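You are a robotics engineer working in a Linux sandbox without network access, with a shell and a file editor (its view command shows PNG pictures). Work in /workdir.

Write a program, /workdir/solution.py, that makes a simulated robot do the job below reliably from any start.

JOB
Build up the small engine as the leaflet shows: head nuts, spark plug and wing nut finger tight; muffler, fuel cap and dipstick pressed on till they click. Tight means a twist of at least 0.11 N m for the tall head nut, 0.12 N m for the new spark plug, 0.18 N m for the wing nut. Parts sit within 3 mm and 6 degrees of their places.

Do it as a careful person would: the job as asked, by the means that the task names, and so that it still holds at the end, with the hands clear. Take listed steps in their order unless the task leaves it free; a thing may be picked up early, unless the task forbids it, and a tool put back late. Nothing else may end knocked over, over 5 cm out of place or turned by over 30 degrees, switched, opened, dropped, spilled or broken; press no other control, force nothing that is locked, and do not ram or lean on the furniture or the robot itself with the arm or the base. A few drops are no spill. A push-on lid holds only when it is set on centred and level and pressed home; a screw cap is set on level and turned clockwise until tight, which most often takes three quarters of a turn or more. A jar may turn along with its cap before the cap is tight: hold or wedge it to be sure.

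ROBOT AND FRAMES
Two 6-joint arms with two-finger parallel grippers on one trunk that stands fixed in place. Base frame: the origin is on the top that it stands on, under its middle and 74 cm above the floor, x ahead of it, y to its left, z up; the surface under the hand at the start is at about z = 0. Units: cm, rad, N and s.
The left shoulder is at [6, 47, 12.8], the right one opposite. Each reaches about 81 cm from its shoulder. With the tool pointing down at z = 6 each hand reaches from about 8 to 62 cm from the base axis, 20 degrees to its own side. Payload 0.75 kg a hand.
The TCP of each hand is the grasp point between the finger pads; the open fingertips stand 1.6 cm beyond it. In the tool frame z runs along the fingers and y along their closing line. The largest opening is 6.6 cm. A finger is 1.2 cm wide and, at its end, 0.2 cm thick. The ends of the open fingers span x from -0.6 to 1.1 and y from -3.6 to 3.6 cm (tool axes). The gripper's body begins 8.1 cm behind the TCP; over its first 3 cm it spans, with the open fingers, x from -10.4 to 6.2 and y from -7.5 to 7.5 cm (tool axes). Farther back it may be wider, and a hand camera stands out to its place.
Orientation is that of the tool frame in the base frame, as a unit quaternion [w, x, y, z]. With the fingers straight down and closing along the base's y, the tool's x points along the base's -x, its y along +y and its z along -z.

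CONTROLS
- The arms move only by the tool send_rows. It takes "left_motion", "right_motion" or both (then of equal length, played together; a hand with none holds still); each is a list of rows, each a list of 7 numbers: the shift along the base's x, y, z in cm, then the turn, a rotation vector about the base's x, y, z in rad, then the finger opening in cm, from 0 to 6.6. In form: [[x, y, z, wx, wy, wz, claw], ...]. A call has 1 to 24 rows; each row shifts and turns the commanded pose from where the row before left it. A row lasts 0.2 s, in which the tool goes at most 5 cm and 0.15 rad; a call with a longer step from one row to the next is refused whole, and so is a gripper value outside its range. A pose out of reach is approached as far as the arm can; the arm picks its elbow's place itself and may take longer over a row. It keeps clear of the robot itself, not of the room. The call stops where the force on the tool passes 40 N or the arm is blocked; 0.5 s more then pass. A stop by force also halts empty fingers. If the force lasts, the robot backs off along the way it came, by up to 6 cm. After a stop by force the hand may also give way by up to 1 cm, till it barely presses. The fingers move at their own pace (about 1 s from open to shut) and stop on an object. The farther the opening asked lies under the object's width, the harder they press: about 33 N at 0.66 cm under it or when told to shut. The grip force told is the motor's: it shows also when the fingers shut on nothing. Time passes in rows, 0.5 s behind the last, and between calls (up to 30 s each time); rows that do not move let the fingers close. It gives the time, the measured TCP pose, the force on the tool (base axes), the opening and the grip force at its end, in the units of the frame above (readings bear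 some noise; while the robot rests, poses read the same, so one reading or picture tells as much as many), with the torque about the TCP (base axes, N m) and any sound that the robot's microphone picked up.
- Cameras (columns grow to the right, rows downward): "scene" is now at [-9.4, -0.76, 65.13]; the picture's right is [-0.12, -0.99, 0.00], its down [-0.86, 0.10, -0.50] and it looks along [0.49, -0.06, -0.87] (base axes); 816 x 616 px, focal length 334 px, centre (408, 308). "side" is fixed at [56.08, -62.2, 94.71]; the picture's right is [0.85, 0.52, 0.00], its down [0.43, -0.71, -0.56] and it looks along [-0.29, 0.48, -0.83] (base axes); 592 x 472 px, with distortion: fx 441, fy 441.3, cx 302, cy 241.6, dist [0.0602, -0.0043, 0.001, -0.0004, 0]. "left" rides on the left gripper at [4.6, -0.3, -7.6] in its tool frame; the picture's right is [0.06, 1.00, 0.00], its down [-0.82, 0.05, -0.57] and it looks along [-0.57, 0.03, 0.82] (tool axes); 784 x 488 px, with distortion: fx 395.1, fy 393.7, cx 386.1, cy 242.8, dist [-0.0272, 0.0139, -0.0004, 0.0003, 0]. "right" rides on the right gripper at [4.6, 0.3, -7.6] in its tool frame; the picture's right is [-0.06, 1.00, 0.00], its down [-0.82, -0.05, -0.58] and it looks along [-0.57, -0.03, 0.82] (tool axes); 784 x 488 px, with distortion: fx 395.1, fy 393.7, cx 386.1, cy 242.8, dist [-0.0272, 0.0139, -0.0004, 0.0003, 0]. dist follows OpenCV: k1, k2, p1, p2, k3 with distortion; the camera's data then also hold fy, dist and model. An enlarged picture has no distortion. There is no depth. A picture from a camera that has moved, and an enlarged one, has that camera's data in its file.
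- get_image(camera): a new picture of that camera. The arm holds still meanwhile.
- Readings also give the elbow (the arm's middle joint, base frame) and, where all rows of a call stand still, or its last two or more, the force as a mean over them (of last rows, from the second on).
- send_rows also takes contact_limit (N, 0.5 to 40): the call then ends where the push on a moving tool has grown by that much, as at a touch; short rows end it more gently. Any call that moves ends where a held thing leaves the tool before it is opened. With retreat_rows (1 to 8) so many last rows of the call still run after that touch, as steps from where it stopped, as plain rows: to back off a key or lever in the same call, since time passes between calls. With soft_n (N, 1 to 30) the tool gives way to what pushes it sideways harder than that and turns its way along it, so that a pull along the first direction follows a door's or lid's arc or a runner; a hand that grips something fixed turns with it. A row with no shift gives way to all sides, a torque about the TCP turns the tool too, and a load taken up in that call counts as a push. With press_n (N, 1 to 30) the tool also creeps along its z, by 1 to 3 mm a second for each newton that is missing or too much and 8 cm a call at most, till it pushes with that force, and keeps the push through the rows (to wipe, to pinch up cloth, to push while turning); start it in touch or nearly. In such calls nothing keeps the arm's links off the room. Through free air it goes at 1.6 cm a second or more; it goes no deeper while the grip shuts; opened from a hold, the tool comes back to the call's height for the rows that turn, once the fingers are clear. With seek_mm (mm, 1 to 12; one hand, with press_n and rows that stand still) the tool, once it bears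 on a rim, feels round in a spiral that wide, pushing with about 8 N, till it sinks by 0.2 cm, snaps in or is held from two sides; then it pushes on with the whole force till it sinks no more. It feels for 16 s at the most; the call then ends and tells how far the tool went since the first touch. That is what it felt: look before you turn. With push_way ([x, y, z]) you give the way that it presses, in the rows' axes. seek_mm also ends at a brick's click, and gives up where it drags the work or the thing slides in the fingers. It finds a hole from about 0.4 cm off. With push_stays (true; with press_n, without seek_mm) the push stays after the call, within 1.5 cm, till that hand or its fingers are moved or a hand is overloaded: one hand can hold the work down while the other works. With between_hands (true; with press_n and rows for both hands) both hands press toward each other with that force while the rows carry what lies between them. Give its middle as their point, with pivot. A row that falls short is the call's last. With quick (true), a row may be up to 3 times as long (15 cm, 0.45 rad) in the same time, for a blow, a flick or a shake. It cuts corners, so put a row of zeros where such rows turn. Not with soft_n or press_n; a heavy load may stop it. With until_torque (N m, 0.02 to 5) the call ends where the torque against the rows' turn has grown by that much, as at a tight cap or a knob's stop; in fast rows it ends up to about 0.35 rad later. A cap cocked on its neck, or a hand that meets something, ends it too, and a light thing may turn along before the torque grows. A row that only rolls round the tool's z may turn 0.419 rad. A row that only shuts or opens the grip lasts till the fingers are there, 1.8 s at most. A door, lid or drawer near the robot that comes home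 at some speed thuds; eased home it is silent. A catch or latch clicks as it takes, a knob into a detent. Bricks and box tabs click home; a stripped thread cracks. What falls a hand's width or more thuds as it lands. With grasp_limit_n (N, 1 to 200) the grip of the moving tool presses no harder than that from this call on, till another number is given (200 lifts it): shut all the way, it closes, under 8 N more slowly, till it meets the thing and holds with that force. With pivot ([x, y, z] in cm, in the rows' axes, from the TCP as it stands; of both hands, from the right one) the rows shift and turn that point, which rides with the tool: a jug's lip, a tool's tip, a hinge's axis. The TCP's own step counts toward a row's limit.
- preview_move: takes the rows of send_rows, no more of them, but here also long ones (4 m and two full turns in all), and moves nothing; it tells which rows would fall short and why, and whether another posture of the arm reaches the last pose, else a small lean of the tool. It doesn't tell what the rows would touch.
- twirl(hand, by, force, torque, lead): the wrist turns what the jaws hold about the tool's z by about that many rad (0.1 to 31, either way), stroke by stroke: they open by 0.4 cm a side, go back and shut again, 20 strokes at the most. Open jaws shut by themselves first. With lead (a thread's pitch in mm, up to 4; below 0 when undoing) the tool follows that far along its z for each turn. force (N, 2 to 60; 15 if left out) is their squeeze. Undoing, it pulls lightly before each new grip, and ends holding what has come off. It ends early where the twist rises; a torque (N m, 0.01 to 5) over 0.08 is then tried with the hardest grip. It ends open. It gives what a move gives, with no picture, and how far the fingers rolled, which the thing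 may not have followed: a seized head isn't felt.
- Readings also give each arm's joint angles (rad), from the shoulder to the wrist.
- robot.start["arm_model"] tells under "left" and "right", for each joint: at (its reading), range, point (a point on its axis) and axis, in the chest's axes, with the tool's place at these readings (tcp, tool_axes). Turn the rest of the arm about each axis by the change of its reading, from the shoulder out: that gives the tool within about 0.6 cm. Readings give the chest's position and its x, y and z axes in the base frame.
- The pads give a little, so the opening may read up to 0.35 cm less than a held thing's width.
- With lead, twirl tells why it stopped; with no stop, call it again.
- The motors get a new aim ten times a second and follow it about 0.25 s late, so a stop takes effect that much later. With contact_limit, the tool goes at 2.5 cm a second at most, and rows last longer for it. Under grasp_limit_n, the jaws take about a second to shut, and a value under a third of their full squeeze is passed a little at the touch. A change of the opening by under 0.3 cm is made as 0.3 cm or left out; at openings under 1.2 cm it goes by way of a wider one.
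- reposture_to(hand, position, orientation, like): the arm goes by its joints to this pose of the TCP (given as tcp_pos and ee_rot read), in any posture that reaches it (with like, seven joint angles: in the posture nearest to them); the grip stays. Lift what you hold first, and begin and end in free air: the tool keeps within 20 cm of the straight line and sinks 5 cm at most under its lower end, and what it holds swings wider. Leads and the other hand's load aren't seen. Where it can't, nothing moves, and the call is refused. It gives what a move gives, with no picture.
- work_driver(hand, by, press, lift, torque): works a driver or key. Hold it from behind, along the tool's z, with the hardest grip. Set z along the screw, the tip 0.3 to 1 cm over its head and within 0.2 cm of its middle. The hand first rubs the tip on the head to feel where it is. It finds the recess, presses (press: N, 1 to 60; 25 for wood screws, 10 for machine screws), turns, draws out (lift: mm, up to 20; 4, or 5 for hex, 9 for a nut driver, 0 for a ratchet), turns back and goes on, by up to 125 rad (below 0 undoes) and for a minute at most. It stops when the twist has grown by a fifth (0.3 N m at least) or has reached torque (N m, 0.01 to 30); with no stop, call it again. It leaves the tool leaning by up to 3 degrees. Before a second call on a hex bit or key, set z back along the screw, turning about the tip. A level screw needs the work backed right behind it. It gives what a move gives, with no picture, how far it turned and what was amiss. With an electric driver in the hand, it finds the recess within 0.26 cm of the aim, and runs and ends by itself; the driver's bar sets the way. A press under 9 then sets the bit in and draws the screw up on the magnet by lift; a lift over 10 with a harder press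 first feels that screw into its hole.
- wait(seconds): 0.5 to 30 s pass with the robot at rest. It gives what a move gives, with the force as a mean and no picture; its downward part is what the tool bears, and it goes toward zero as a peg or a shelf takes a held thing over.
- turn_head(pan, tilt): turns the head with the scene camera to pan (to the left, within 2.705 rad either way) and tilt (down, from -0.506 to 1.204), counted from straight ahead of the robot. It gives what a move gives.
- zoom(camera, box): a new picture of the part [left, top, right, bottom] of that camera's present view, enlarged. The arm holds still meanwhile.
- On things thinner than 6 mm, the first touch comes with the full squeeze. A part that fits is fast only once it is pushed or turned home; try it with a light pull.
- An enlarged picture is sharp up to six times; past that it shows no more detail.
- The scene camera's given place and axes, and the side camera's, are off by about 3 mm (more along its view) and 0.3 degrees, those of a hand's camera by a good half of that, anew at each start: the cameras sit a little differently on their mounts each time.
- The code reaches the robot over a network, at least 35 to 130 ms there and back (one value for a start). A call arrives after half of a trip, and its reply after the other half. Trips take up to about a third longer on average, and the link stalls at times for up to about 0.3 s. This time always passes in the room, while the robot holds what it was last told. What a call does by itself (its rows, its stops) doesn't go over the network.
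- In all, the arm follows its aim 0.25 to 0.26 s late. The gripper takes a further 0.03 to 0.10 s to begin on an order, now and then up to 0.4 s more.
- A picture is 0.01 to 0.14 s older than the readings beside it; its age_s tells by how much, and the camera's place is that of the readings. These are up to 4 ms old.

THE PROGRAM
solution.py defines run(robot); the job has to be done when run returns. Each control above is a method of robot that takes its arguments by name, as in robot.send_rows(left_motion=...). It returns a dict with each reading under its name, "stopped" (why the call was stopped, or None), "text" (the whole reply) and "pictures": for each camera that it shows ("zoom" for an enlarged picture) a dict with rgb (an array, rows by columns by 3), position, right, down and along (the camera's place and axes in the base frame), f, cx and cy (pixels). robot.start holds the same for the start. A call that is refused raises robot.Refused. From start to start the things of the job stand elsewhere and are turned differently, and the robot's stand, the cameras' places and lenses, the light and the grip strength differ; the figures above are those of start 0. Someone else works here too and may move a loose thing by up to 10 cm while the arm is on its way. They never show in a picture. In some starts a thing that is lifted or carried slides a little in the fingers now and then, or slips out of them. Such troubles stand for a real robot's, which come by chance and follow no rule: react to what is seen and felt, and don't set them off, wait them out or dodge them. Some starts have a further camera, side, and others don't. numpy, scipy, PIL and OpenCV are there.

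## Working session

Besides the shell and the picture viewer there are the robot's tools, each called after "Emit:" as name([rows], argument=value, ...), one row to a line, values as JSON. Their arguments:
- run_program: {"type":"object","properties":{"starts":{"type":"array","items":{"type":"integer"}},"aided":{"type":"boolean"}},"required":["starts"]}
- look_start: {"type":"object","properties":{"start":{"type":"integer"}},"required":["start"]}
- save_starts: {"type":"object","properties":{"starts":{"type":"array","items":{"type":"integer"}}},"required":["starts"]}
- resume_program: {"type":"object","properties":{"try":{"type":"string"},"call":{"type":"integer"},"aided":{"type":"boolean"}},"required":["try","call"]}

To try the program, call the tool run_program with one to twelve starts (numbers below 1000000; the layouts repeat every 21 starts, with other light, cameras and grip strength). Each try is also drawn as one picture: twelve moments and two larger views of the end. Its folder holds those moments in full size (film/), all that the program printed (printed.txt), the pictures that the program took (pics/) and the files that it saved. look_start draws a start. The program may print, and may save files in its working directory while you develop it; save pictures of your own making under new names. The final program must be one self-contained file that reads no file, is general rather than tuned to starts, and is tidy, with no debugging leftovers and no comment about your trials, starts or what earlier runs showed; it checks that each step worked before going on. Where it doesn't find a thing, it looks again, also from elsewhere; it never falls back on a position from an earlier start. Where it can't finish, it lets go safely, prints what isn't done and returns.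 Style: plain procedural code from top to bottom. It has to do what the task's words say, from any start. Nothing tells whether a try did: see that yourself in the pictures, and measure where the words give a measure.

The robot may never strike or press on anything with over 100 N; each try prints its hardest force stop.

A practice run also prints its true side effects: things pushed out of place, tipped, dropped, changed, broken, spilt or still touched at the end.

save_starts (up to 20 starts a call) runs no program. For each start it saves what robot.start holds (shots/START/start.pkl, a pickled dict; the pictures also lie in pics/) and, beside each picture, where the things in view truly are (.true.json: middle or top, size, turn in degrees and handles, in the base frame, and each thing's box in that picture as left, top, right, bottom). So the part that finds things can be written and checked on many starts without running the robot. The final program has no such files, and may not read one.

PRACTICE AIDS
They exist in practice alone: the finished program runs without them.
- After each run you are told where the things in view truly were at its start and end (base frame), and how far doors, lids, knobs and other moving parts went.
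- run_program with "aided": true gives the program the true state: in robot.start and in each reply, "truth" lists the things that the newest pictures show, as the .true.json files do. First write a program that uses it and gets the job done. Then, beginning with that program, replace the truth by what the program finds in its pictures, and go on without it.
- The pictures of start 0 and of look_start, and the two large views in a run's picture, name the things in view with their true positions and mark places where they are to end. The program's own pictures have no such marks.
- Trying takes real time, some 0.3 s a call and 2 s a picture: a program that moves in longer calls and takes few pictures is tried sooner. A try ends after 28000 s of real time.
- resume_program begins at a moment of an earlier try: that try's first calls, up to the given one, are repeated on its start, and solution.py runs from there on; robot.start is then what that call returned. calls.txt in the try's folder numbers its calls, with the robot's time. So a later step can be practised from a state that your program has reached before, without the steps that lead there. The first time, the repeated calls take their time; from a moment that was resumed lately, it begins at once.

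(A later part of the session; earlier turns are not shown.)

View /workdir/v/a.png

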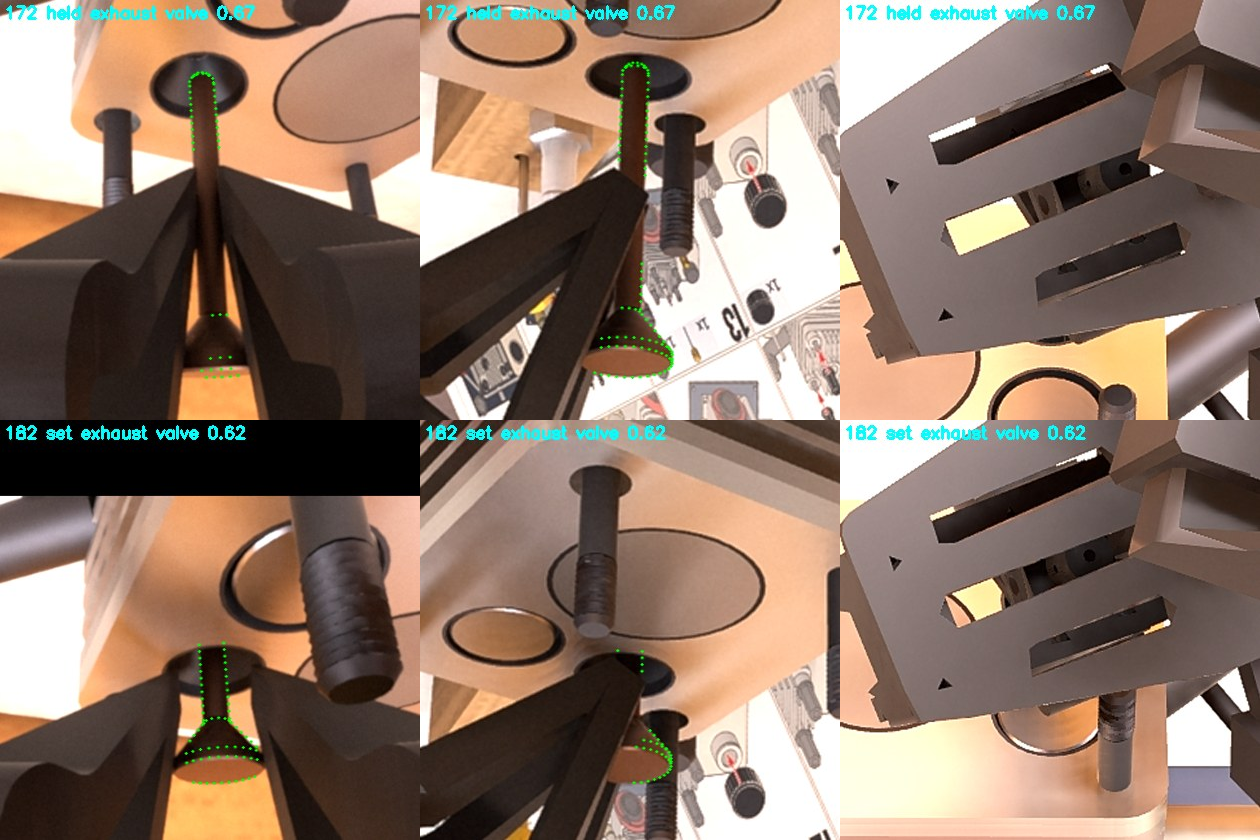

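```bash
cd /workdir && ls && wc -l src/* && cat src/k_handling.py
```

```text
__pycache__
an1.py
an2.py
an3.py
an4.py
arm1.py
arm2.py
build.py
cam.py
dev.py
devtruth.py
drift.py
e1.py
e2.py
ed.py
eng.pkl
eng.py
eng2.py
exy.json
exy.py
harness.py
lg
lib.py
ls1.py
m1.py
m_head.py
m_leaf.py
m_plug.py
m_three.py
mk.sh
mk2.sh
mk3.sh
mk4.sh
montage.py
odd
offline.py
parts1.py
parts2.py
parts3.py
pfit.py
pics
plan_lib.py
rawlog.py
runs
selfB.pkl
sheet.py
shots
solution.py
solution_041.py
solution_043.py
src
src_025
src_031
src_032
src_034
src_036
src_037
src_039
src_041
src_043
src_047
start0
t_18.py
t_at.py
t_b.py
t_blob.py
t_blob2.py
t_blob3.py
t_c.py
t_cal.py
t_cal2.py
t_creep.py
t_creep2.py
t_d.py
t_edge.py
t_eng.py
t_eng2.py
t_fallplan.py
t_first.py
t_flip.py
t_flipplan.py
t_g.py
t_hard.py
t_held.py
t_id.py
t_leaf.py
t_look.py
t_model.py
t_nut.py
t_odd.py
t_or.py
t_plan.py
t_plug.py
t_post.py
t_prev.py
t_prev2.py
t_prof.py
t_push.py
t_roll.py
t_roll2.py
t_see.py
t_self.py
t_slip.py
t_st.py
t_st2.py
t_stuck.py
t_survey.py
t_survey_.py
t_thor.py
t_tr.py
t_v.py
t_w2.py
t_w3.py
t_why.py
t_wing.py
t_z.py
v
   101 src/a_base.py
    61 src/b_arm.py
   150 src/c_solids.py
    60 src/d_robot_shape.py
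   247 src/e_vision.py
   191 src/f_things.py
   145 src/g_world.py
   288 src/h_motion.py
   214 src/i_grasps.py
    53 src/j_start.py
   388 src/k_handling.py
   229 src/l_survey.py
   123 src/m_job.py
  2250 total


# ---------------------------------------------------------------- seeing a part from close by

FINE = [0.2, 0.15, 0.1, 0.07, 0.05, 0.04]


def new_part(name, frame):
    return SimpleNamespace(name=name, frame=frame, hand=None, in_hand=None, seat=None, seated=False)


def lose(part, why):
    world.parts = [kept for kept in world.parts if kept is not part]
    raise Trouble(f'the {part.name} {why}')


def doubt(part, why, hand=None):
    """Gives up a part that may have moved or have been mistaken, unless a hand finds it anew; a spot that fails twice is ruled out."""
    world.parts = [kept for kept in world.parts if kept is not part]
    if hand:
        find_with(hand)
    if part.name in missing():
        world.ruled_out.append((part.name, middle_of(part.name, part.frame)))
    raise Trouble(f'the {part.name} {why}')


def middle_of(name, frame):
    return place(frame, shape_of(name).middle)


def folds_of(name):
    return KINDS[name].folds if name in KINDS else 2


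def twins(name, frame):
    """A pose and, of a hexagon, the one turned on by half a face."""
    return [frame @ spin for spin in SPINS[:1 + 2 * (folds_of(name) == 6):2]]


def lookalikes(name, frame):
    """Ways to rest that are easily taken for this one: a plate turned by quarters or off its stand, a part tipped or turned over."""
    spot = middle_of(name, frame)[:2]
    if folds_of(name) == 1:
        steps = (0, STAND_TOP * np.sign(STAND_TOP / 2 - frame[2, 3]))[:1 + (name == 'gasket')]
        return [shifted(frame @ spin, UP * step) for step in steps for spin in SPINS[::6]][1:]
    if abs(frame[2, 2]) > 0.9 and {UPRIGHT, UPSIDE_DOWN} <= set(KINDS[name].poses):
        return [resting_pose(name, spot, heading(frame[:3, 1]), 180 * (frame[2, 2] > 0), 0)]
    return [resting_pose(name, spot, heading(frame[:3, 2]), lean, spin) for lean, spin in KINDS[name].poses if lean % 180 and folds_of(name) == 2]


def resting_freedom(name, frame, reach, height=0.15):
    lying = tilt(frame) > 0.5
    turns = [0.1 if lying and folds_of(name) == 2 else 0.012, 0.012, min(0.3 * reach, 0.2) * bool(lying or folds_of(name))]
    return freedom(middle_of(name, frame), [reach, reach, height], turns, about_z(heading(frame[:3, 2])))


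def leaning_freedom(name, frame, reach):
    return freedom(middle_of(name, frame), [reach, reach, 0.3], [0.15, 0.15, 0.2])


def sight_part(part, start, views, reach):
    """Fits a part that stands about in some views, the newest first; tells whether it is there."""
    name, shape = part.name, shape_of(part.name)
    hide_behind(views, [part])
    results = [search(shape, twins(name, frame), views, resting_freedom(name, frame, reach * 0.6), reach)
               for frame in [start] + lookalikes(name, start) * (not part.seated)]
    result = max(results, key=lambda found: evidence(found, 0.05 * (found is results[0])))
    leaning = search(shape, twins(name, result.frame), views, leaning_freedom(name, result.frame, reach * 0.6), reach)
    if evidence(leaning, -0.1) > evidence(result):
        result = leaning
    if result.score < 0.4 or result.count <= 20:
        return False
    part.frame = result.frame
    note_stand(part)
    return True


def note_stand(part):
    """The gasket's stand is taken to be right under it, until the gasket has once been lifted."""
    if part.name == 'gasket' and abs(part.frame[2, 3] - STAND_TOP) < 0.6 and 'gasket' not in world.lifted:
        world.furniture['stand'] = shifted(part.frame, -UP * part.frame[2, 3])


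def sight_held(part, views):
    """Fits a part in the fingers. It likely sits as before, but it may have slid."""
    hide_behind(views, [part])
    tool, shape = tool_now(part.hand), shape_of(part.name)
    before, pivot, axes = tool @ part.in_hand, place(tool, UP * 1.1), tool[:3, :3]
    free = freedom(pivot, [0.06, 0.07, 0.06], [0.03, 0.03, 0.03], axes)
    result = max((fit(shape, start, views, free, FINE) for start in twins(part.name, before)), key=lambda found: found.score)
    swings = [(0, angle, 0) for angle in (0, -0.1, 0.1, -0.2, 0.2, -0.3, 0.3)] + [(0, 0, angle) for angle in (-0.15, 0.15, -0.3, 0.3)]
    starts = [start for swing in swings for start in twins(part.name, turned(before, axes @ swing, pivot))]
    slid = search(shape, starts, views, freedom(pivot, [0.3, 0.08, 0.3], [0.04, 0.1, 0.06], axes), 1.0, 2)
    if slid.score > result.score + 0.08 + 0.1 * (result.score > 0.5) and slid.count > 0.4 * result.count and evidence(slid) > evidence(result):
        result = slid
    if result.score < 0.3 or result.count < 15 or width_now(part.hand) < 0.2:
        raise Trouble(f'the {part.name} is not in the hand')
    part.in_hand = inverse(tool) @ result.frame


def views_round(part, hand):
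    """Views of a part's seat from the working hand, the idle hand and the head, and the seat's pose in them."""
    park(other(hand), watching=True)
    views = [look(hand)]
    engine = sight_engine(views[0])
    engine = world.engine if engine is None else engine
    for camera in (other(hand), 'scene'):
        view = look(camera, place(engine, (*part.seat[:2, 3], DECK + 1)), 9)
        result = fit_engine(view, 0.25)
        if result is not None:
            view.frame = engine @ inverse(result.frame) @ view.frame
            views.append(view)
    return views, engine @ part.seat


def sight_seated(part, hand, least_score=0.35):
    """Fits a part on or above its seat; gives its height, or None if it isn't there."""
    kind, shape = KINDS[part.name], shape_of(part.name)
    views, seat = views_round(part, hand)
    seat, turns = unspun(part.name, seat, part.frame), np.arange(36 // kind.folds if kind.folds > 1 else 1) * 10 * DEG
    play = 0.12 if part.name in ('element', 'strainer') else 0.04
    free = freedom(middle_of(part.name, seat), [play, play, 0.4], [0.015, 0.015, 0.15 if kind.folds > 1 else 0.01])
    starts = [shifted(seat, UP * height) @ pose(rotation=about_z(angle)) for height in np.arange(0, kind.entry + 0.3, 0.4) for angle in turns]
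    result = search(shape, starts, hide_behind(views, [part]), free, 0.3, 3)
    if result.score < least_score or result.count < 15:
        return None
    part.frame = result.frame
    return place(inverse(seat), result.frame[:3, 3])[2]


# ---------------------------------------------------------------- taking and putting

NUDGES = [(0, 0), (0, 0), (0.1, 0), (-0.1, 0), (0, 0.1), (0, -0.1)]


def unspun(name, target, frame):
    """The target, turned about its axis as the frame is, if the part's spin makes no difference."""
    if KINDS[name].folds == 1:
        return target
    rotation = (inverse(target) @ frame)[:3, :3]
    return target @ pose(rotation=about_z(np.arctan2(rotation[1, 0] - rotation[0, 1], rotation[0, 0] + rotation[1, 1])))


def carried_along(name, before, after):
    """The least motion that takes a part from one pose to another."""
    return (after if KINDS[name].folds == 2 else unspun(name, after, before)) @ inverse(before)


def tool_for(part, target, like):
    """The tool's pose, nearest to another one, that brings the held part to a target."""
    return unspun(part.name, target, like @ part.in_hand) @ inverse(part.in_hand)


def take(part, plan):
    """Picks a part up; if it lies so that the plan no longer serves, tells so and leaves it."""
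    hand, grasp, arm, start = plan.hand, plan.grasp, world.arms[plan.hand], part.frame
    park(other(hand))
    world.tried.append(plan.pick)
    travel(hand, backward(hand, backed(plan.pick, 5.5)), min(open_width(grasp) + 0.5, 6.6))
    views = []
    for back in (2.8, 0.8, 0):
        views.insert(0, look(hand))
        if not sight_part(part, start, views, 1.5):
            world.tried.pop()
            doubt(part, 'is not where it was', hand)
        seen = part.frame
        before, now = outer_points(part.name, np.array([start, seen]))[..., 2].min(1)
        drift = UP * min(wrapped(now - before, STAND_TOP), now)
        part.frame = shifted(seen, -drift)
        pick = carried_along(part.name, start, part.frame) @ plan.pick
        pick = shifted(pick, UP * max(-over_table(pick, open_width(grasp)), 0))
        if norm(difference(plan.pick, pick)[2:] * [0.25, 1, 1, 1]) > 0.2:
            world.tried.pop()
            return False
        if back > 1 and arm_room(hand, backward(hand, line(backed(pick, 4), pick, 4)), open_width(grasp), things([part])).min() < -0.1:
            return False
        pick = shifted(pick, drift)
        arm.opening = open_width(grasp)
        glide(hand, backed(pick, back), 0.8, back > 1)
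        settle(hand, backed(pick, back), 0.06 if grasp.sink else 0.1, UP * TIP)
    if grasp.sink:
        pick = backed(pick, -grasp.sink)
        set_fingers(hand, 0, grasp_limit_n=3)
        glide(hand, pick, 0.15, False)
    if (tool_now(hand) - pick)[2, 3] > 0.35 + grasp.sink / 3:
        raise Trouble(f'the fingers do not get down to the {part.name}')
    set_fingers(hand, 0, grasp_limit_n=KINDS[part.name].squeeze)
    tool, lift = tool_now(hand), lift_of(part)
    part.hand, part.in_hand, part.seated = hand, inverse(tool) @ seen, False
    world.lifted.add(part.name)
    part.in_hand[1, 3] -= place(part.in_hand, grasp.at)[1]
    glide(hand, shifted(tool, UP * lift), 0.5, False)
    sight_held(part, [look(hand)])
    return True


def height_over(part, seat):
    return place(inverse(seat), (tool_now(part.hand) @ part.in_hand)[:3, 3])[2]


def lower_into(part, put, lowest):
    """Brings the held part over its seat and down to a height above it; where it catches, tries again close by."""
    hand, kind = part.hand, KINDS[part.name]
    travel(hand, backward(hand, tool_for(part, shifted(world.engine @ part.seat, UP * (kind.entry + 1.5)), put)))
    for attempt, nudge in enumerate(NUDGES):
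        for above in (0.8, 0.25)[attempt > 0:]:
            views, seat = views_round(part, hand)
            sight_held(part, views)
            target = shifted(seat, (*nudge, 0))
            settle(hand, tool_for(part, shifted(target, UP * (kind.entry + above)), put), 0.04 + 0.1 * above, part.in_hand[:3, 3])
        for height in sorted({max(kind.entry - 0.7, lowest), lowest}, reverse=True):
            goal, foot = tool_for(part, shifted(target, UP * height), put), part.in_hand[:3, 3]
            highest = max(height, kind.stop) + min(0.35, (kind.entry - kind.stop) / 2)
            glide(hand, goal, 0.25, False)
            if height_over(part, seat) > highest or kind.folds == 1 and norm((place(tool_now(hand), foot) - place(goal, foot))[:2]) > 0.1:
                settle(hand, goal, 0.12, foot)
            if height_over(part, seat) > highest:
                break
        else:
            return shifted(seat, UP * kind.stop)
        glide(hand, tool_for(part, shifted(target, UP * (kind.entry + 0.8)), put), 0.5, False)
    raise Trouble(f'the {part.name} does not go in')


def let_go(part, frame):
    hand = part.hand
    frame = unspun(part.name, frame, tool_now(hand) @ part.in_hand)
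    set_fingers(hand, width_now(hand) + 0.3 + KINDS[part.name].spread)
    part.hand, part.frame = None, frame
    if width_now(hand) < world.arms[hand].opening - 0.4:  # a finger has caught on something
        glide(hand, shifted(tool_now(hand), UP * 0.7), 0.15, False)
    glide(hand, backed(tool_now(hand), 3.5), 0.7)


def put_down(part, put, target):
    """Sets the held part on the table."""
    hand = part.hand
    travel(hand, backward(hand, tool_for(part, shifted(target, UP * 3), put)))
    glide(hand, tool_for(part, shifted(target, UP * 0.5), put), 0.6)
    down = tool_for(part, shifted(target, -UP * 0.15), put)
    glide(hand, shifted(down, UP * max(-over_table(down, width_now(hand) + 1), 0)), 0.2, False)
    let_go(part, shifted(target, -UP * 0.1))
    if 0.5 < tilt(target) < 1:
        part.frame = resting_pose(part.name, (middle_of(part.name, target) - 2 * target[:3, 2])[:2], 0, *UPRIGHT)


def best_put(part, goals):
    """The tool's pose and the goal that serve best for a held part as it sits in the fingers, if any do."""
    openings = np.minimum(width_now(part.hand) + np.array([0.2, 0.2 + KINDS[part.name].spread]), 6.6)
    puts = put_options(goals, part.hand, inverse(part.in_hand), openings[0])
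    costs = with_room(part.hand, puts, openings, things([part]))
    return (puts.tools[costs.argmin()], puts.index[costs.argmin()]) if np.isfinite(costs).any() else (None, None)


def revised(part, plan, goals):
    """The planned pose for putting and its goal, or better ones if the part has shifted in the fingers."""
    change = difference(plan.put, tool_for(part, goals.frames[plan.goal], plan.put))
    put, goal = best_put(part, goals) if norm(change[:3]) > 0.8 or norm(change[3:]) > 0.15 else (plan.put, plan.goal)
    if put is None:
        raise Trouble(f'the {part.name} sits askew in the fingers')
    return put, goal


def bring(part):
    """Takes a part, by way of the table if it lies awkwardly, and sets it on its seat; gives the hand that did it."""
    for _ in range(6):
        goals = goals_on_engine(part.name, part.seat)
        plan = plan_move(part, goals)
        if plan.cost > 4.0:
            table = goals_on_table(part, goals)
            first = plan_move(part, table, odd_grasps(part))
            if first.cost + 1 < plan.cost:
                if take(part, first):
                    put, goal = revised(part, first, table)
                    put_down(part, put, table.frames[goal])
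                continue
        if np.isfinite(plan.cost) and take(part, plan):
            put, goal = revised(part, plan, goals)
            frame, part.seated = lower_into(part, put, goals.heights[goal]), True
            let_go(part, frame)
            return plan.hand
    doubt(part, 'cannot be taken')


# ---------------------------------------------------------------- screwing and pressing

def twist_now(hand):
    """The torque against a clockwise turn, the wrist's friction included."""
    return -np.dot(world.reading[hand + '_wrist_torque'], tool_now(hand)[:3, 2])


def roll(hand, angle, opening, joints=None, **limits):
    """Sets the fingers and turns the last joint alone, the others resting at some angles; tells if it got through."""
    arm, count = world.arms[hand], int(abs(angle) / 0.41) + 1
    aim = arm.aim if joints is None else np.r_[aim_for(hand, joints)[:5], arm.aim[5]]
    rows = rows_through(hand, [aim], arm.opening) * (joints is not None) + [([0.0] * 6 + [opening], aim)] * (opening != arm.opening)
    row = [0.0] * 3 + (forward(hand, aim)[:3, 2] * angle / count).tolist() + [opening]
    arm.opening = opening
    return send(hand, rows + [(row, aim + angle * np.eye(6)[5])] * count, **limits)


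def from_above(part, hold, opening, lean_cost, sweep):
    """The hand and the pose for a grip along a part's axis, leaning no more than the reach asks."""
    point, options = place(part.frame, hold.at), []
    for hand, lean in product(HANDS, np.array([0, 2, 3, 4, 5, 6.5, 10, 15, 22]) * DEG):
        axis = np.cross(UP, unit((SHOULDER[hand] - point) * [1, 1, 0]))
        tools = np.array([turned(frame @ gripping(hold), axis * lean, point) for frame in part.frame @ SPINS[::24 // (KINDS[part.name].folds or 8)]])
        costs, joints = visit_costs(hand, tools[:, None])
        room = arm_room(hand, joints[:, 0], opening, things([part]))
        costs += lean_cost * lean * (1 + 6 * lean) + 12 * (0.58 - joints[:, 0, 2]).clip(0)
        costs += np.where((room.min() if sweep else room) > 0, 0, 10) + 0.1 * np.abs(joints[:, 0, 5] + sweep)
        options.append((costs.min(), hand, tools[costs.argmin()]))
    cost, hand, tool = min(options, key=lambda option: option[0])
    if cost > 10:
        raise Trouble(f'the {part.name} is out of reach')
    return hand, tool


def hover_over(part, hand, tool, opening):
    """Goes to just above a pose at a part on its seat and looks; gives the corrected pose and the part's height."""
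    start, kind = part.frame, KINDS[part.name]
    park(other(hand), watching=True)
    travel(hand, raised(hand, backward(hand, tool), 2.6), opening)
    height = sight_seated(part, hand)
    if height is None:
        lose(part, 'is not on its place')
    spin = heading((inverse(start) @ part.frame)[:3, 0]) * bool(kind.folds)
    spin = wrapped(spin, 2 * np.pi / (kind.folds or 1))
    return shifted(tool, part.frame[:3, 3] - start[:3, 3]) @ pose(rotation=about_z(-spin)), height


def wrist_friction(hand):
    opening, rest, twists = world.arms[hand].opening, sunk(hand, 0.15), []
    for angle in (0.15, -0.15):
        roll(hand, angle, opening, rest, grasp_limit_n=200)
        twists.append(twist_now(hand))
    return np.clip((twists[0] - twists[1]) / 2, 0.07, 0.2)


def screw_down(part):
    """Turns a part down its thread until it is tight: in long strokes at first, then feeling the twist step by step."""
    kind = KINDS[part.name]
    thread, face, lead = kind.thread, 2 * np.pi / kind.folds, kind.thread.pitch / (2 * np.pi)
    opening, end = thread.hold.width + 0.75, (face * (5.4 // face) + thread.play) / 2
    hand, tool = from_above(part, thread.hold, opening, 25, end)
    arm, (tool, first) = world.arms[hand], hover_over(part, hand, tool, opening)
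    glide(hand, backed(tool, 1.2), 0.6)
    settle(hand, tool, 0.07, UP)
    friction, twist, wary, play = wrist_friction(hand), 0.0, 0, thread.play
    height = kind.stop if first > kind.stop - 0.25 else first
    while twist < thread.twist and height > -0.4:
        rest = None
        if arm.aim[5] > end - 0.05 and twist < 0.1 or arm.aim[5] > 2.9:
            rest, play = backward(hand, shifted(tool, UP * (max(height, 0) - first))), thread.play
            roll(hand, -face * ((arm.aim[5] + end + 0.1 - play) // face) - play, opening, rest)
            settle(hand, forward(hand, np.r_[rest[:5], joints_now(hand)[5]]), 0.2, UP)
        before, free = joints_now(hand)[5], min(end - arm.aim[5], (height - 0.08) / lead + play)
        if free > 0.5 and wary <= 0 and twist < 0.1:
            wary = 0 if roll(hand, free, thread.shut, rest, until_torque=0.16) else 2
        else:
            roll(hand, 0.08 if twist > 0.1 or wary == 2 else 0.15 if thread.play else 0.3, thread.shut, rest)
            wary -= 1
        done = max(joints_now(hand)[5] - before, 0.05)
        twist, height, play = twist_now(hand) - friction, height - max(done - play, 0) * lead, max(play - done, 0)
        if width_now(hand) < 1.0:
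            twist, height = 0.0, -1.0
    jammed = height > 0.2 or norm((place(tool_now(hand), UP) - place(tool, UP))[:2]) > 0.45
    roll(hand, -thread.play / 2, opening + 0.3)
    glide(hand, forward(hand, raised(hand, joints_now(hand), 2.8)), 0.7)
    if twist < thread.twist or jammed:
        raise Trouble(f'the {part.name} does not get tight')
    return hand


def press_home(part):
    """Pushes a part down with the shut fingers, harder and harder, until it clicks; a valve only until it is down."""
    kind = KINDS[part.name]
    hand, tool = from_above(part, grip(kind.top, 0, TIP), 0.0, 3, 0)
    tool, height = hover_over(part, hand, tool, 2.0)
    set_fingers(hand, 0, grasp_limit_n=200)
    settle(hand, shifted(tool, UP * 0.3), 0.1, UP * TIP)
    for force in (10, 17, 24, 30):
        reply = ask('send_rows', **{hand + '_motion': [[0.0] * 7] * 10}, press_n=force, push_way=[0, 0, -1])
        if world.clicked or reply['stopped'] or tool_now(hand)[2, 3] < tool[2, 3] - height - (0.8 if kind.stop else 0):
            break
    retake(hand)
    travel(hand, raised(hand, joints_now(hand), 3.5), 2.0)
    return hand
```

```bash
cd /workdir && cat src/f_things.py
```

```text
# ---------------------------------------------------------------- the engine (origin under its deck)

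DECK = 16.0
STUDS = [(-3.0, 4.0), (3.6, -4.0), (3.0, 4.0), (-3.6, -4.0)]
SEATS = {'intake valve': (-1.6, -2.6, 1.34), 'exhaust valve': (1.6, -2.6, 1.14)}
NECK, OIL_TUBE, CARBURETTOR, SPIGOT = (1.2, 11.2), (-6.8, 7.0), (-3.0, -10.5), (6.6, -8.8)


def engine_solids():
    solids = [prism(oblong(-8.5, 8.5, -11.5, 13.5), 0, 0.5),
              prism(oblong(-5.0, 5.0, -6.5, 6.5, 1.0), 0.3, 9.1, edges=False),
              prism(oblong(-4.6, 4.6, -5.1, 5.1, 1.0), 8.5, DECK - 0.5, edges=False),
              prism(oblong(-4.7, 4.7, -5.2, 5.2, 1.0), DECK - 0.6, DECK),
              rod(2.34, DECK - 0.15, DECK + 1, (0, 1.3), hollow=True, edges=False),
              rod(2.32, DECK - 1, DECK, (0, 1.3))]
    solids += [prism(polygon(0.58, 6, (x, y)), 0.3, 1.06) for x in (-7.2, 7.2) for y in (-10.2, 12.2)]
    for x, y, radius in SEATS.values():
        solids += [lathe([(0, 9), (0.33, 9), (0.33, DECK - 1.2), (radius, DECK - 0.2), (radius, 17), (0, 17)],
                         (x, y), hollow=True, edges=False), ring(radius, DECK, (x, y))]
    for stud in STUDS[:2]:
        solids += [rod(0.6, DECK - 0.7, 17, stud, hollow=True, edges=False), ring(0.6, DECK, stud)]
    solids += [lathe([(0, 15), (0.38, 15), (0.38, 19.1), (0.29, 19.23), (0, 19.23)], stud) for stud in STUDS]
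    return solids + [
        prism(oblong(-4.9, 5.2, 7.4, 14.7, 1.0), 7.6, 14.4, edges=False),
        rod(1.54, 10, 15, NECK, hollow=True, edges=False),
        lathe([(1.54, 13.9), (1.84, 13.9), (1.84, 15.7), (1.54, 15.7)], NECK),
        lathe([(0.6, 4), (0.98, 4), (0.98, 13.5), (0.6, 13.5)], OIL_TUBE),
        lathe([(0, 8.6), (1.7, 8.6), (2.0, 10.45), (1.6, 10.75), (1.6, 14.8), (2.02, 14.8), (2.02, 15.0),
               (0.28, 15.0), (0.28, 20.1), (0.18, 20.2), (0, 20.2)], CARBURETTOR),
        pipe(1.2, (*CARBURETTOR, 12.6), (-3, -4, 12.6), edges=False),
        lathe([(0, 12.5), (1.34, 12.5), (1.34, 12.8), (0.86, 12.8), (0.86, 14.4), (0.76, 14.5), (0, 14.5)], SPIGOT),
        pipe(0.85, (*SPIGOT, 12.6), (*SPIGOT, 11.1), edges=False),
        pipe(0.85, (*SPIGOT, 11.1), (2.5, -4.5, 11.6), edges=False),
        pipe(5.4, (-7.05, 0, 6.4), (-4.85, 0, 6.4)),
        pipe(4.0, (-8.7, 0, 6.4), (-7, 0, 6.4), edges=False),
        pipe(0.6, (-7.7, -2.6, 11.5), (-7.7, -5.4, 9.5), edges=False),
        pipe(0.4, (5.6, 8, 7.9), (5.6, -6, 8.1), edges=False), pipe(0.4, (5.6, -6, 8.1), (-2, -10, 9.1), edges=False),
        pipe(1.0, (4, 0, 6.4), (8.4, 0, 6.4), edges=False)]


# ---------------------------------------------------------------- the parts (origin at the foot, z up as fitted)

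PLUG_HOLE = (0.0, -1.2)
HEAD_FOOT = DECK + 0.2
BOSS, PLUG_BOSS = 2.0, 3.0
STAND_TOP, RACK_TOP, RACK_HOLES = 1.2, 4.0, (-7.2, -2.4, 2.4, 7.2)


def valve_solids(radius):
    return [lathe([(0, 0), (0.2, 0), (0.29, 0.12), (0.29, 5.88), (radius, 6.8), (radius, 7), (0, 7)])]


def gasket_solids():
    holes = [(0.64, stud) for stud in STUDS] + [(2.35, (0, 1.3)), (2.0, (0, -1.4)), (1.27, (-1.6, -2.6)), (1.27, (1.6, -2.6))]
    return [prism(oblong(-4.7, 4.7, -5.2, 5.2, 1.0), 0, 0.2)] + \
        [solid for radius, at in holes for solid in (rod(radius, -1, 1, at, hollow=True, edges=False), ring(radius, 0.2, at))]


def head_solids():
    solids = [prism(oblong(-4.7, 4.7, -5.2, 5.2, 1.0), 0, 1.15)]
    for y in 0.9 * np.arange(-5.5, 6):
        spans = [(-1.55, 1.55)] if abs(y) > 3 else [(-4.55, -1.2), (1.2, 4.55)] if y < 0 else [(-4.55, 4.55)]
        solids += [prism(oblong(*span, y - 0.14, y + 0.14), 0.8, 2.4 if abs(y) > 3 else 2.9) for span in spans]
    for at, inner, outer, top in [*zip(STUDS, (0.63, 0.63, 0.47, 0.47), [1.08] * 4, [BOSS] * 4), (PLUG_HOLE, 0.71, 1.35, PLUG_BOSS)]:
        solids += [rod(inner, -1, 4, at, hollow=True, edges=False), lathe([(inner, 0), (outer, 0), (outer, top), (inner, top)], at)]
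    return solids


def wing_nut_solids():
    wing = np.array([(0.7, 0.24), (1.09, 0.24), (1.77, 1.24), (1.6, 2.0), (0.9, 1.9), (0.7, 0.85)])
    return [lathe([(0.32, 0), (0.74, 0), (0.74, 0.92), (0.32, 0.92)])] + \
        [prism(wing * [side, 1], -0.175, 0.175, pose(rotation=about_x(90 * DEG))) for side in (-1, 1)]


SOLIDS = {
    'engine': engine_solids(),
    'intake valve': valve_solids(1.2),
    'exhaust valve': valve_solids(1.0),
    'dowel sleeve': [lathe([(0.44, 0), (0.5, 0), (0.6, 0.4), (0.6, 1.0), (0.5, 1.4), (0.44, 1.4)])],
    'gasket': gasket_solids(),
    'head': head_solids(),
    'head nut': [rod(1.05, 0, 0.25), prism(polygon(0.866, 6), 0.1, 2.8), rod(0.43, -1, 4, hollow=True, edges=False),
                 ring(0.43, 2.8), ring(0.43, 0)],
    'spark plug': [lathe([(0, 0), (0.6, 0), (0.69, 0.12), (0.69, 1.25), (0.97, 1.25), (0.97, 1.8), (0, 1.8)]), prism(polygon(1.205, 6), 1.7, 2.66),
                   lathe([(0, 2.5), (0.62, 2.5), (0.6, 6.02), (0.33, 6.3), (0.31, 7.0), (0.21, 7.2), (0, 7.2)])],
    'pan': [lathe([(0.32, 0), (2.9, 0), (2.9, 1.3), (2.75, 1.3), (2.75, 0.2), (0.32, 0.2)])],
    'element': [lathe([(1.4, 0), (2.55, 0), (2.55, 3.6), (1.4, 3.6)]), ring(2.53, 0.38), ring(2.53, 3.22)],
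    'lid': [lathe([(2.7, 0), (2.9, 0), (2.9, 0.9), (2.76, 1.2), (0.34, 1.2), (0.34, 1.0), (2.7, 1.0)])],
    'wing nut': wing_nut_solids(),
    'strainer': [lathe([(0, 0), (1.2, 0), (1.33, 0.25), (1.33, 3.0), (1.7, 3.0), (1.7, 3.2), (1.12, 3.2), (1.12, 0.3), (0, 0.3)])],
    'fuel cap': [lathe([(1.9, 0), (2.35, 0), (2.35, 1.75), (0, 2.0), (0, 1.3), (1.9, 1.3)])],
    'dipstick': [lathe([(0, 0), (0.19, 0), (0.19, 6.3), (0.58, 6.8), (0.58, 7.7), (1.15, 7.7), (1.15, 9.67), (0.86, 10), (0, 10)])],
    'muffler': [lathe([(1.0, 0), (1.34, 0), (1.34, 1.9), (2.09, 2.7), (2.09, 4.4), (2.17, 4.6), (2.09, 4.8), (2.09, 6.8),
                       (1.59, 7.5), (0, 7.5), (0, 1.8), (1.0, 1.8)])],
    'rack': [prism(oblong(-2.8, 2.8, -10, 10), 0, RACK_TOP)] + [ring(0.35, RACK_TOP, (0, y)) for y in RACK_HOLES],
    'leaflet': [prism([(0, 0), (19, 0), (15, 26.4)], -21, 21, pose(rotation=about_x(90 * DEG)))],
    'stand': [prism(oblong(-4.8, 4.8, y - 0.42, y + 0.42), 0, STAND_TOP) for y in (-1.8, 2.55)] + [prism(oblong(-0.8, 0.8, -1.8, 2.5), 0, 0.6)],
}


@lru_cache(None)
def shape_of(name):
    """The fine shape, for the pictures."""
    size = max(np.ptp(solid_box(solid), axis=0).max() for solid in SOLIDS[name])
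    return build(SOLIDS[name], np.clip(size / 40, 0.1, 0.3), max(min(size / 100, 0.15), size / 170, 0.05), 0.3)


@lru_cache(None)
def bulk_of(name):
    """The coarse shape, for keeping clear."""
    return build(SOLIDS[name], 0.8, 0.2 if name in KINDS else 0.3, 5.0 if name == 'engine' else 3.0)


def kind(seats, entry, let_go, grips, rests, perches=(), folds=0, spread=0.8, squeeze=200, stop=0.0, thread=None, top=None):
    """What the job needs to know of a kind of part.

    seats: its places on the engine. entry: how high above the seat it first meets the engine.
    let_go: the heights at which it may be let go, the best first.
    rests: the tilts and spins at which it may be set down. perches: others at which it may be found.
    folds: its symmetry, 0 if round. spread: how far the fingers open to let go. squeeze: the hardest grip that it bears.
    stop: how high it stays until it is screwed down along its thread, or pressed home on its top.
    """
    return SimpleNamespace(seats=[pose(seat) for seat in seats], entry=entry, let_go=let_go, grips=grips, rests=rests,
                           poses=[*rests, *perches], folds=folds, spread=spread, squeeze=squeeze, stop=stop, thread=thread, top=top)


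def grip(at, width, depth, cost=0.0, closing=(0, 1, 0), sink=0.0):
    """A place on a part (or a height on its axis) that is held so far beyond the TCP.

    Dear grips only serve to shift the part. In a narrow gap, the fingers sink further once they are nearly shut.
    """
    return SimpleNamespace(at=np.array(at if np.ndim(at) else UP * at, float), width=width, depth=depth, cost=cost,
                           closing=closing, sink=sink)


def thread(pitch, twist, hold, shut=0.0, play=0.0):
    """A thread's pitch, the twist (N m) to which it is tightened, and the grip for turning.

    Fingers that push against wings only shut so far, and have some play before they meet them.
    """
    return SimpleNamespace(pitch=pitch, twist=twist, hold=hold, shut=shut, play=play)


DEAR, CROSSWISE = 1.0, (1, 0, 0)
UPRIGHT, LYING, UPSIDE_DOWN = (0, 0), (90, 0), (180, 0)


def valve_kind(name, lean, radius):
    grips = [grip(3.7, 0.58, 1.25), grip(4.8, 0.58, 1.25, 0.8), grip(1.8, 0.58, 1.25, DEAR), grip(6.85, 2 * radius, 1.2, DEAR)]
    return kind([(*SEATS[name][:2], DECK - 7)], 6.0, [4.4, 4.9, 3.5], grips, [(lean, 0)], [UPSIDE_DOWN], spread=2 * radius, top=7.0)


KINDS = {  # in the leaflet's order
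    'intake valve': valve_kind('intake valve', 82.3, 1.2),
    'exhaust valve': valve_kind('exhaust valve', 84.0, 1.0),
    'dowel sleeve': kind([(*stud, DECK - 0.7) for stud in STUDS[:2]], 3.93, [0.4, 0.9, 1.6],
                         [grip(0.85, 1.2, 1.25), grip(0.7, 1.4, 1.25, DEAR, UP)], [UPRIGHT, LYING]),
    'gasket': kind([(0, 0, DECK)], 3.23, [0.55, 0.9],
                   [grip((0, -4.25, 0.1), 1.9, 1.2)] + [grip((x, -0.2, 0.1), 3.0, 1.2, 0, CROSSWISE) for x in (-3.2, 3.2)],
                   [UPRIGHT], folds=1, spread=0.6, squeeze=15),
    'head': kind([(0, 0, HEAD_FOOT)], 3.03, [0.0], [grip((0, -0.08, 2.75), 4.94, 1.35, sink=0.45)], [UPRIGHT], folds=1, spread=0.1),
    'head nut': kind([(*stud, HEAD_FOOT + BOSS) for stud in STUDS], 1.03, [0.45],
                     [grip(1.9, 1.73, 1.15), grip(1.4, 2.8, 1.15, DEAR, UP)], [UPRIGHT, (97, 0)], [UPSIDE_DOWN],
                     folds=6, stop=0.75, thread=thread(0.125, 0.2, grip(1.9, 1.73, 0.85))),
    'spark plug': kind([(*PLUG_HOLE, HEAD_FOOT + PLUG_BOSS - 1.25)], 1.25, [0.3],
                       [grip(2.1, 2.3, 1.05), grip(4.0, 1.22, 1.2, DEAR)], [(97, 0)], [UPRIGHT], folds=6,
                       stop=0.51, thread=thread(0.125, 0.22, grip(2.05, 2.42, 1.0))),
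    'pan': kind([(*CARBURETTOR, 15.0)], 5.2, [0.0], [grip(0.8, 5.8, 1.1)], [UPRIGHT], [UPSIDE_DOWN]),
    'element': kind([(*CARBURETTOR, 15.3)], 4.9, [0.0], [grip(3.2, 5.1, 1.0)], [UPRIGHT], [LYING], squeeze=15),
    'lid': kind([(*CARBURETTOR, 18.0)], 1.3, [0.0], [grip(0.65, 5.8, 1.2)], [UPRIGHT], [UPSIDE_DOWN]),
    'wing nut': kind([(*CARBURETTOR, 19.2)], 1.0, [0.45],
                     [grip(1.25, 3.54, 1.15, 0, CROSSWISE), grip((0, 0.45, 0.46), 0.92, 1.25, DEAR, UP),
                      grip((1.27, 0, 1.55), 0.9, 1.15, DEAR + 0.5, CROSSWISE)], [UPRIGHT, (90, 20), (90, -20), (117, 0)],
                     [LYING, UPSIDE_DOWN], folds=2, stop=0.6, thread=thread(0.1, 0.28, grip(1.25, 3.6, 0.85), 1.65, 0.6)),
    'strainer': kind([(*NECK, 12.7)], 3.0, [0.5, 1.0], [grip(3.1, 3.4, 1.2), grip(0.8, 2.66, 1.1, DEAR)],
                     [UPRIGHT, (82, 0)], [UPSIDE_DOWN], squeeze=15),
    'fuel cap': kind([(*NECK, 14.5)], 1.2, [0.4], [grip(1.1, 4.7, 1.0)], [UPRIGHT], [UPSIDE_DOWN], stop=0.4, top=2.0),
    'dipstick': kind([(*OIL_TUBE, 5.8)], 7.7, [0.5], [grip(8.8, 2.3, 0.9), grip(7.2, 1.16, 1.2, DEAR), grip(4.0, 0.38, 1.3, DEAR + 0.5)],
                     [(83, 0)], stop=0.25, top=10.0),
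    'muffler': kind([(*SPIGOT, 12.8)], 1.7, [0.5], [grip(3.7, 4.18, 0.8), grip(5.7, 4.18, 0.8, 0.1)],
                    [UPRIGHT, LYING], [UPSIDE_DOWN], stop=0.25, top=7.5),
}

TINTS = {  # how much brighter and redder than the table (logarithms)
    'intake valve': (-0.4, 0.05), 'exhaust valve': (-1.0, 0.36), 'dowel sleeve': (-0.52, 0.27), 'gasket': (-1.0, 0.95),
    'head': (-0.47, 0), 'head nut': (-1.0, 0), 'spark plug': (-0.2, 0), 'pan': (-1.05, 0), 'element': (-0.7, 0.65),
    'lid': (-0.65, 0.82), 'wing nut': (-0.4, 0.1), 'strainer': (-0.37, 0), 'fuel cap': (-1.2, 0.03),
    'dipstick': (-0.4, 0.5), 'muffler': (-0.58, 0.07), 'rack': (-0.41, 0.4)}
RACK_FEET = {'spark plug': 2.75, 'dipstick': 0.3}
```

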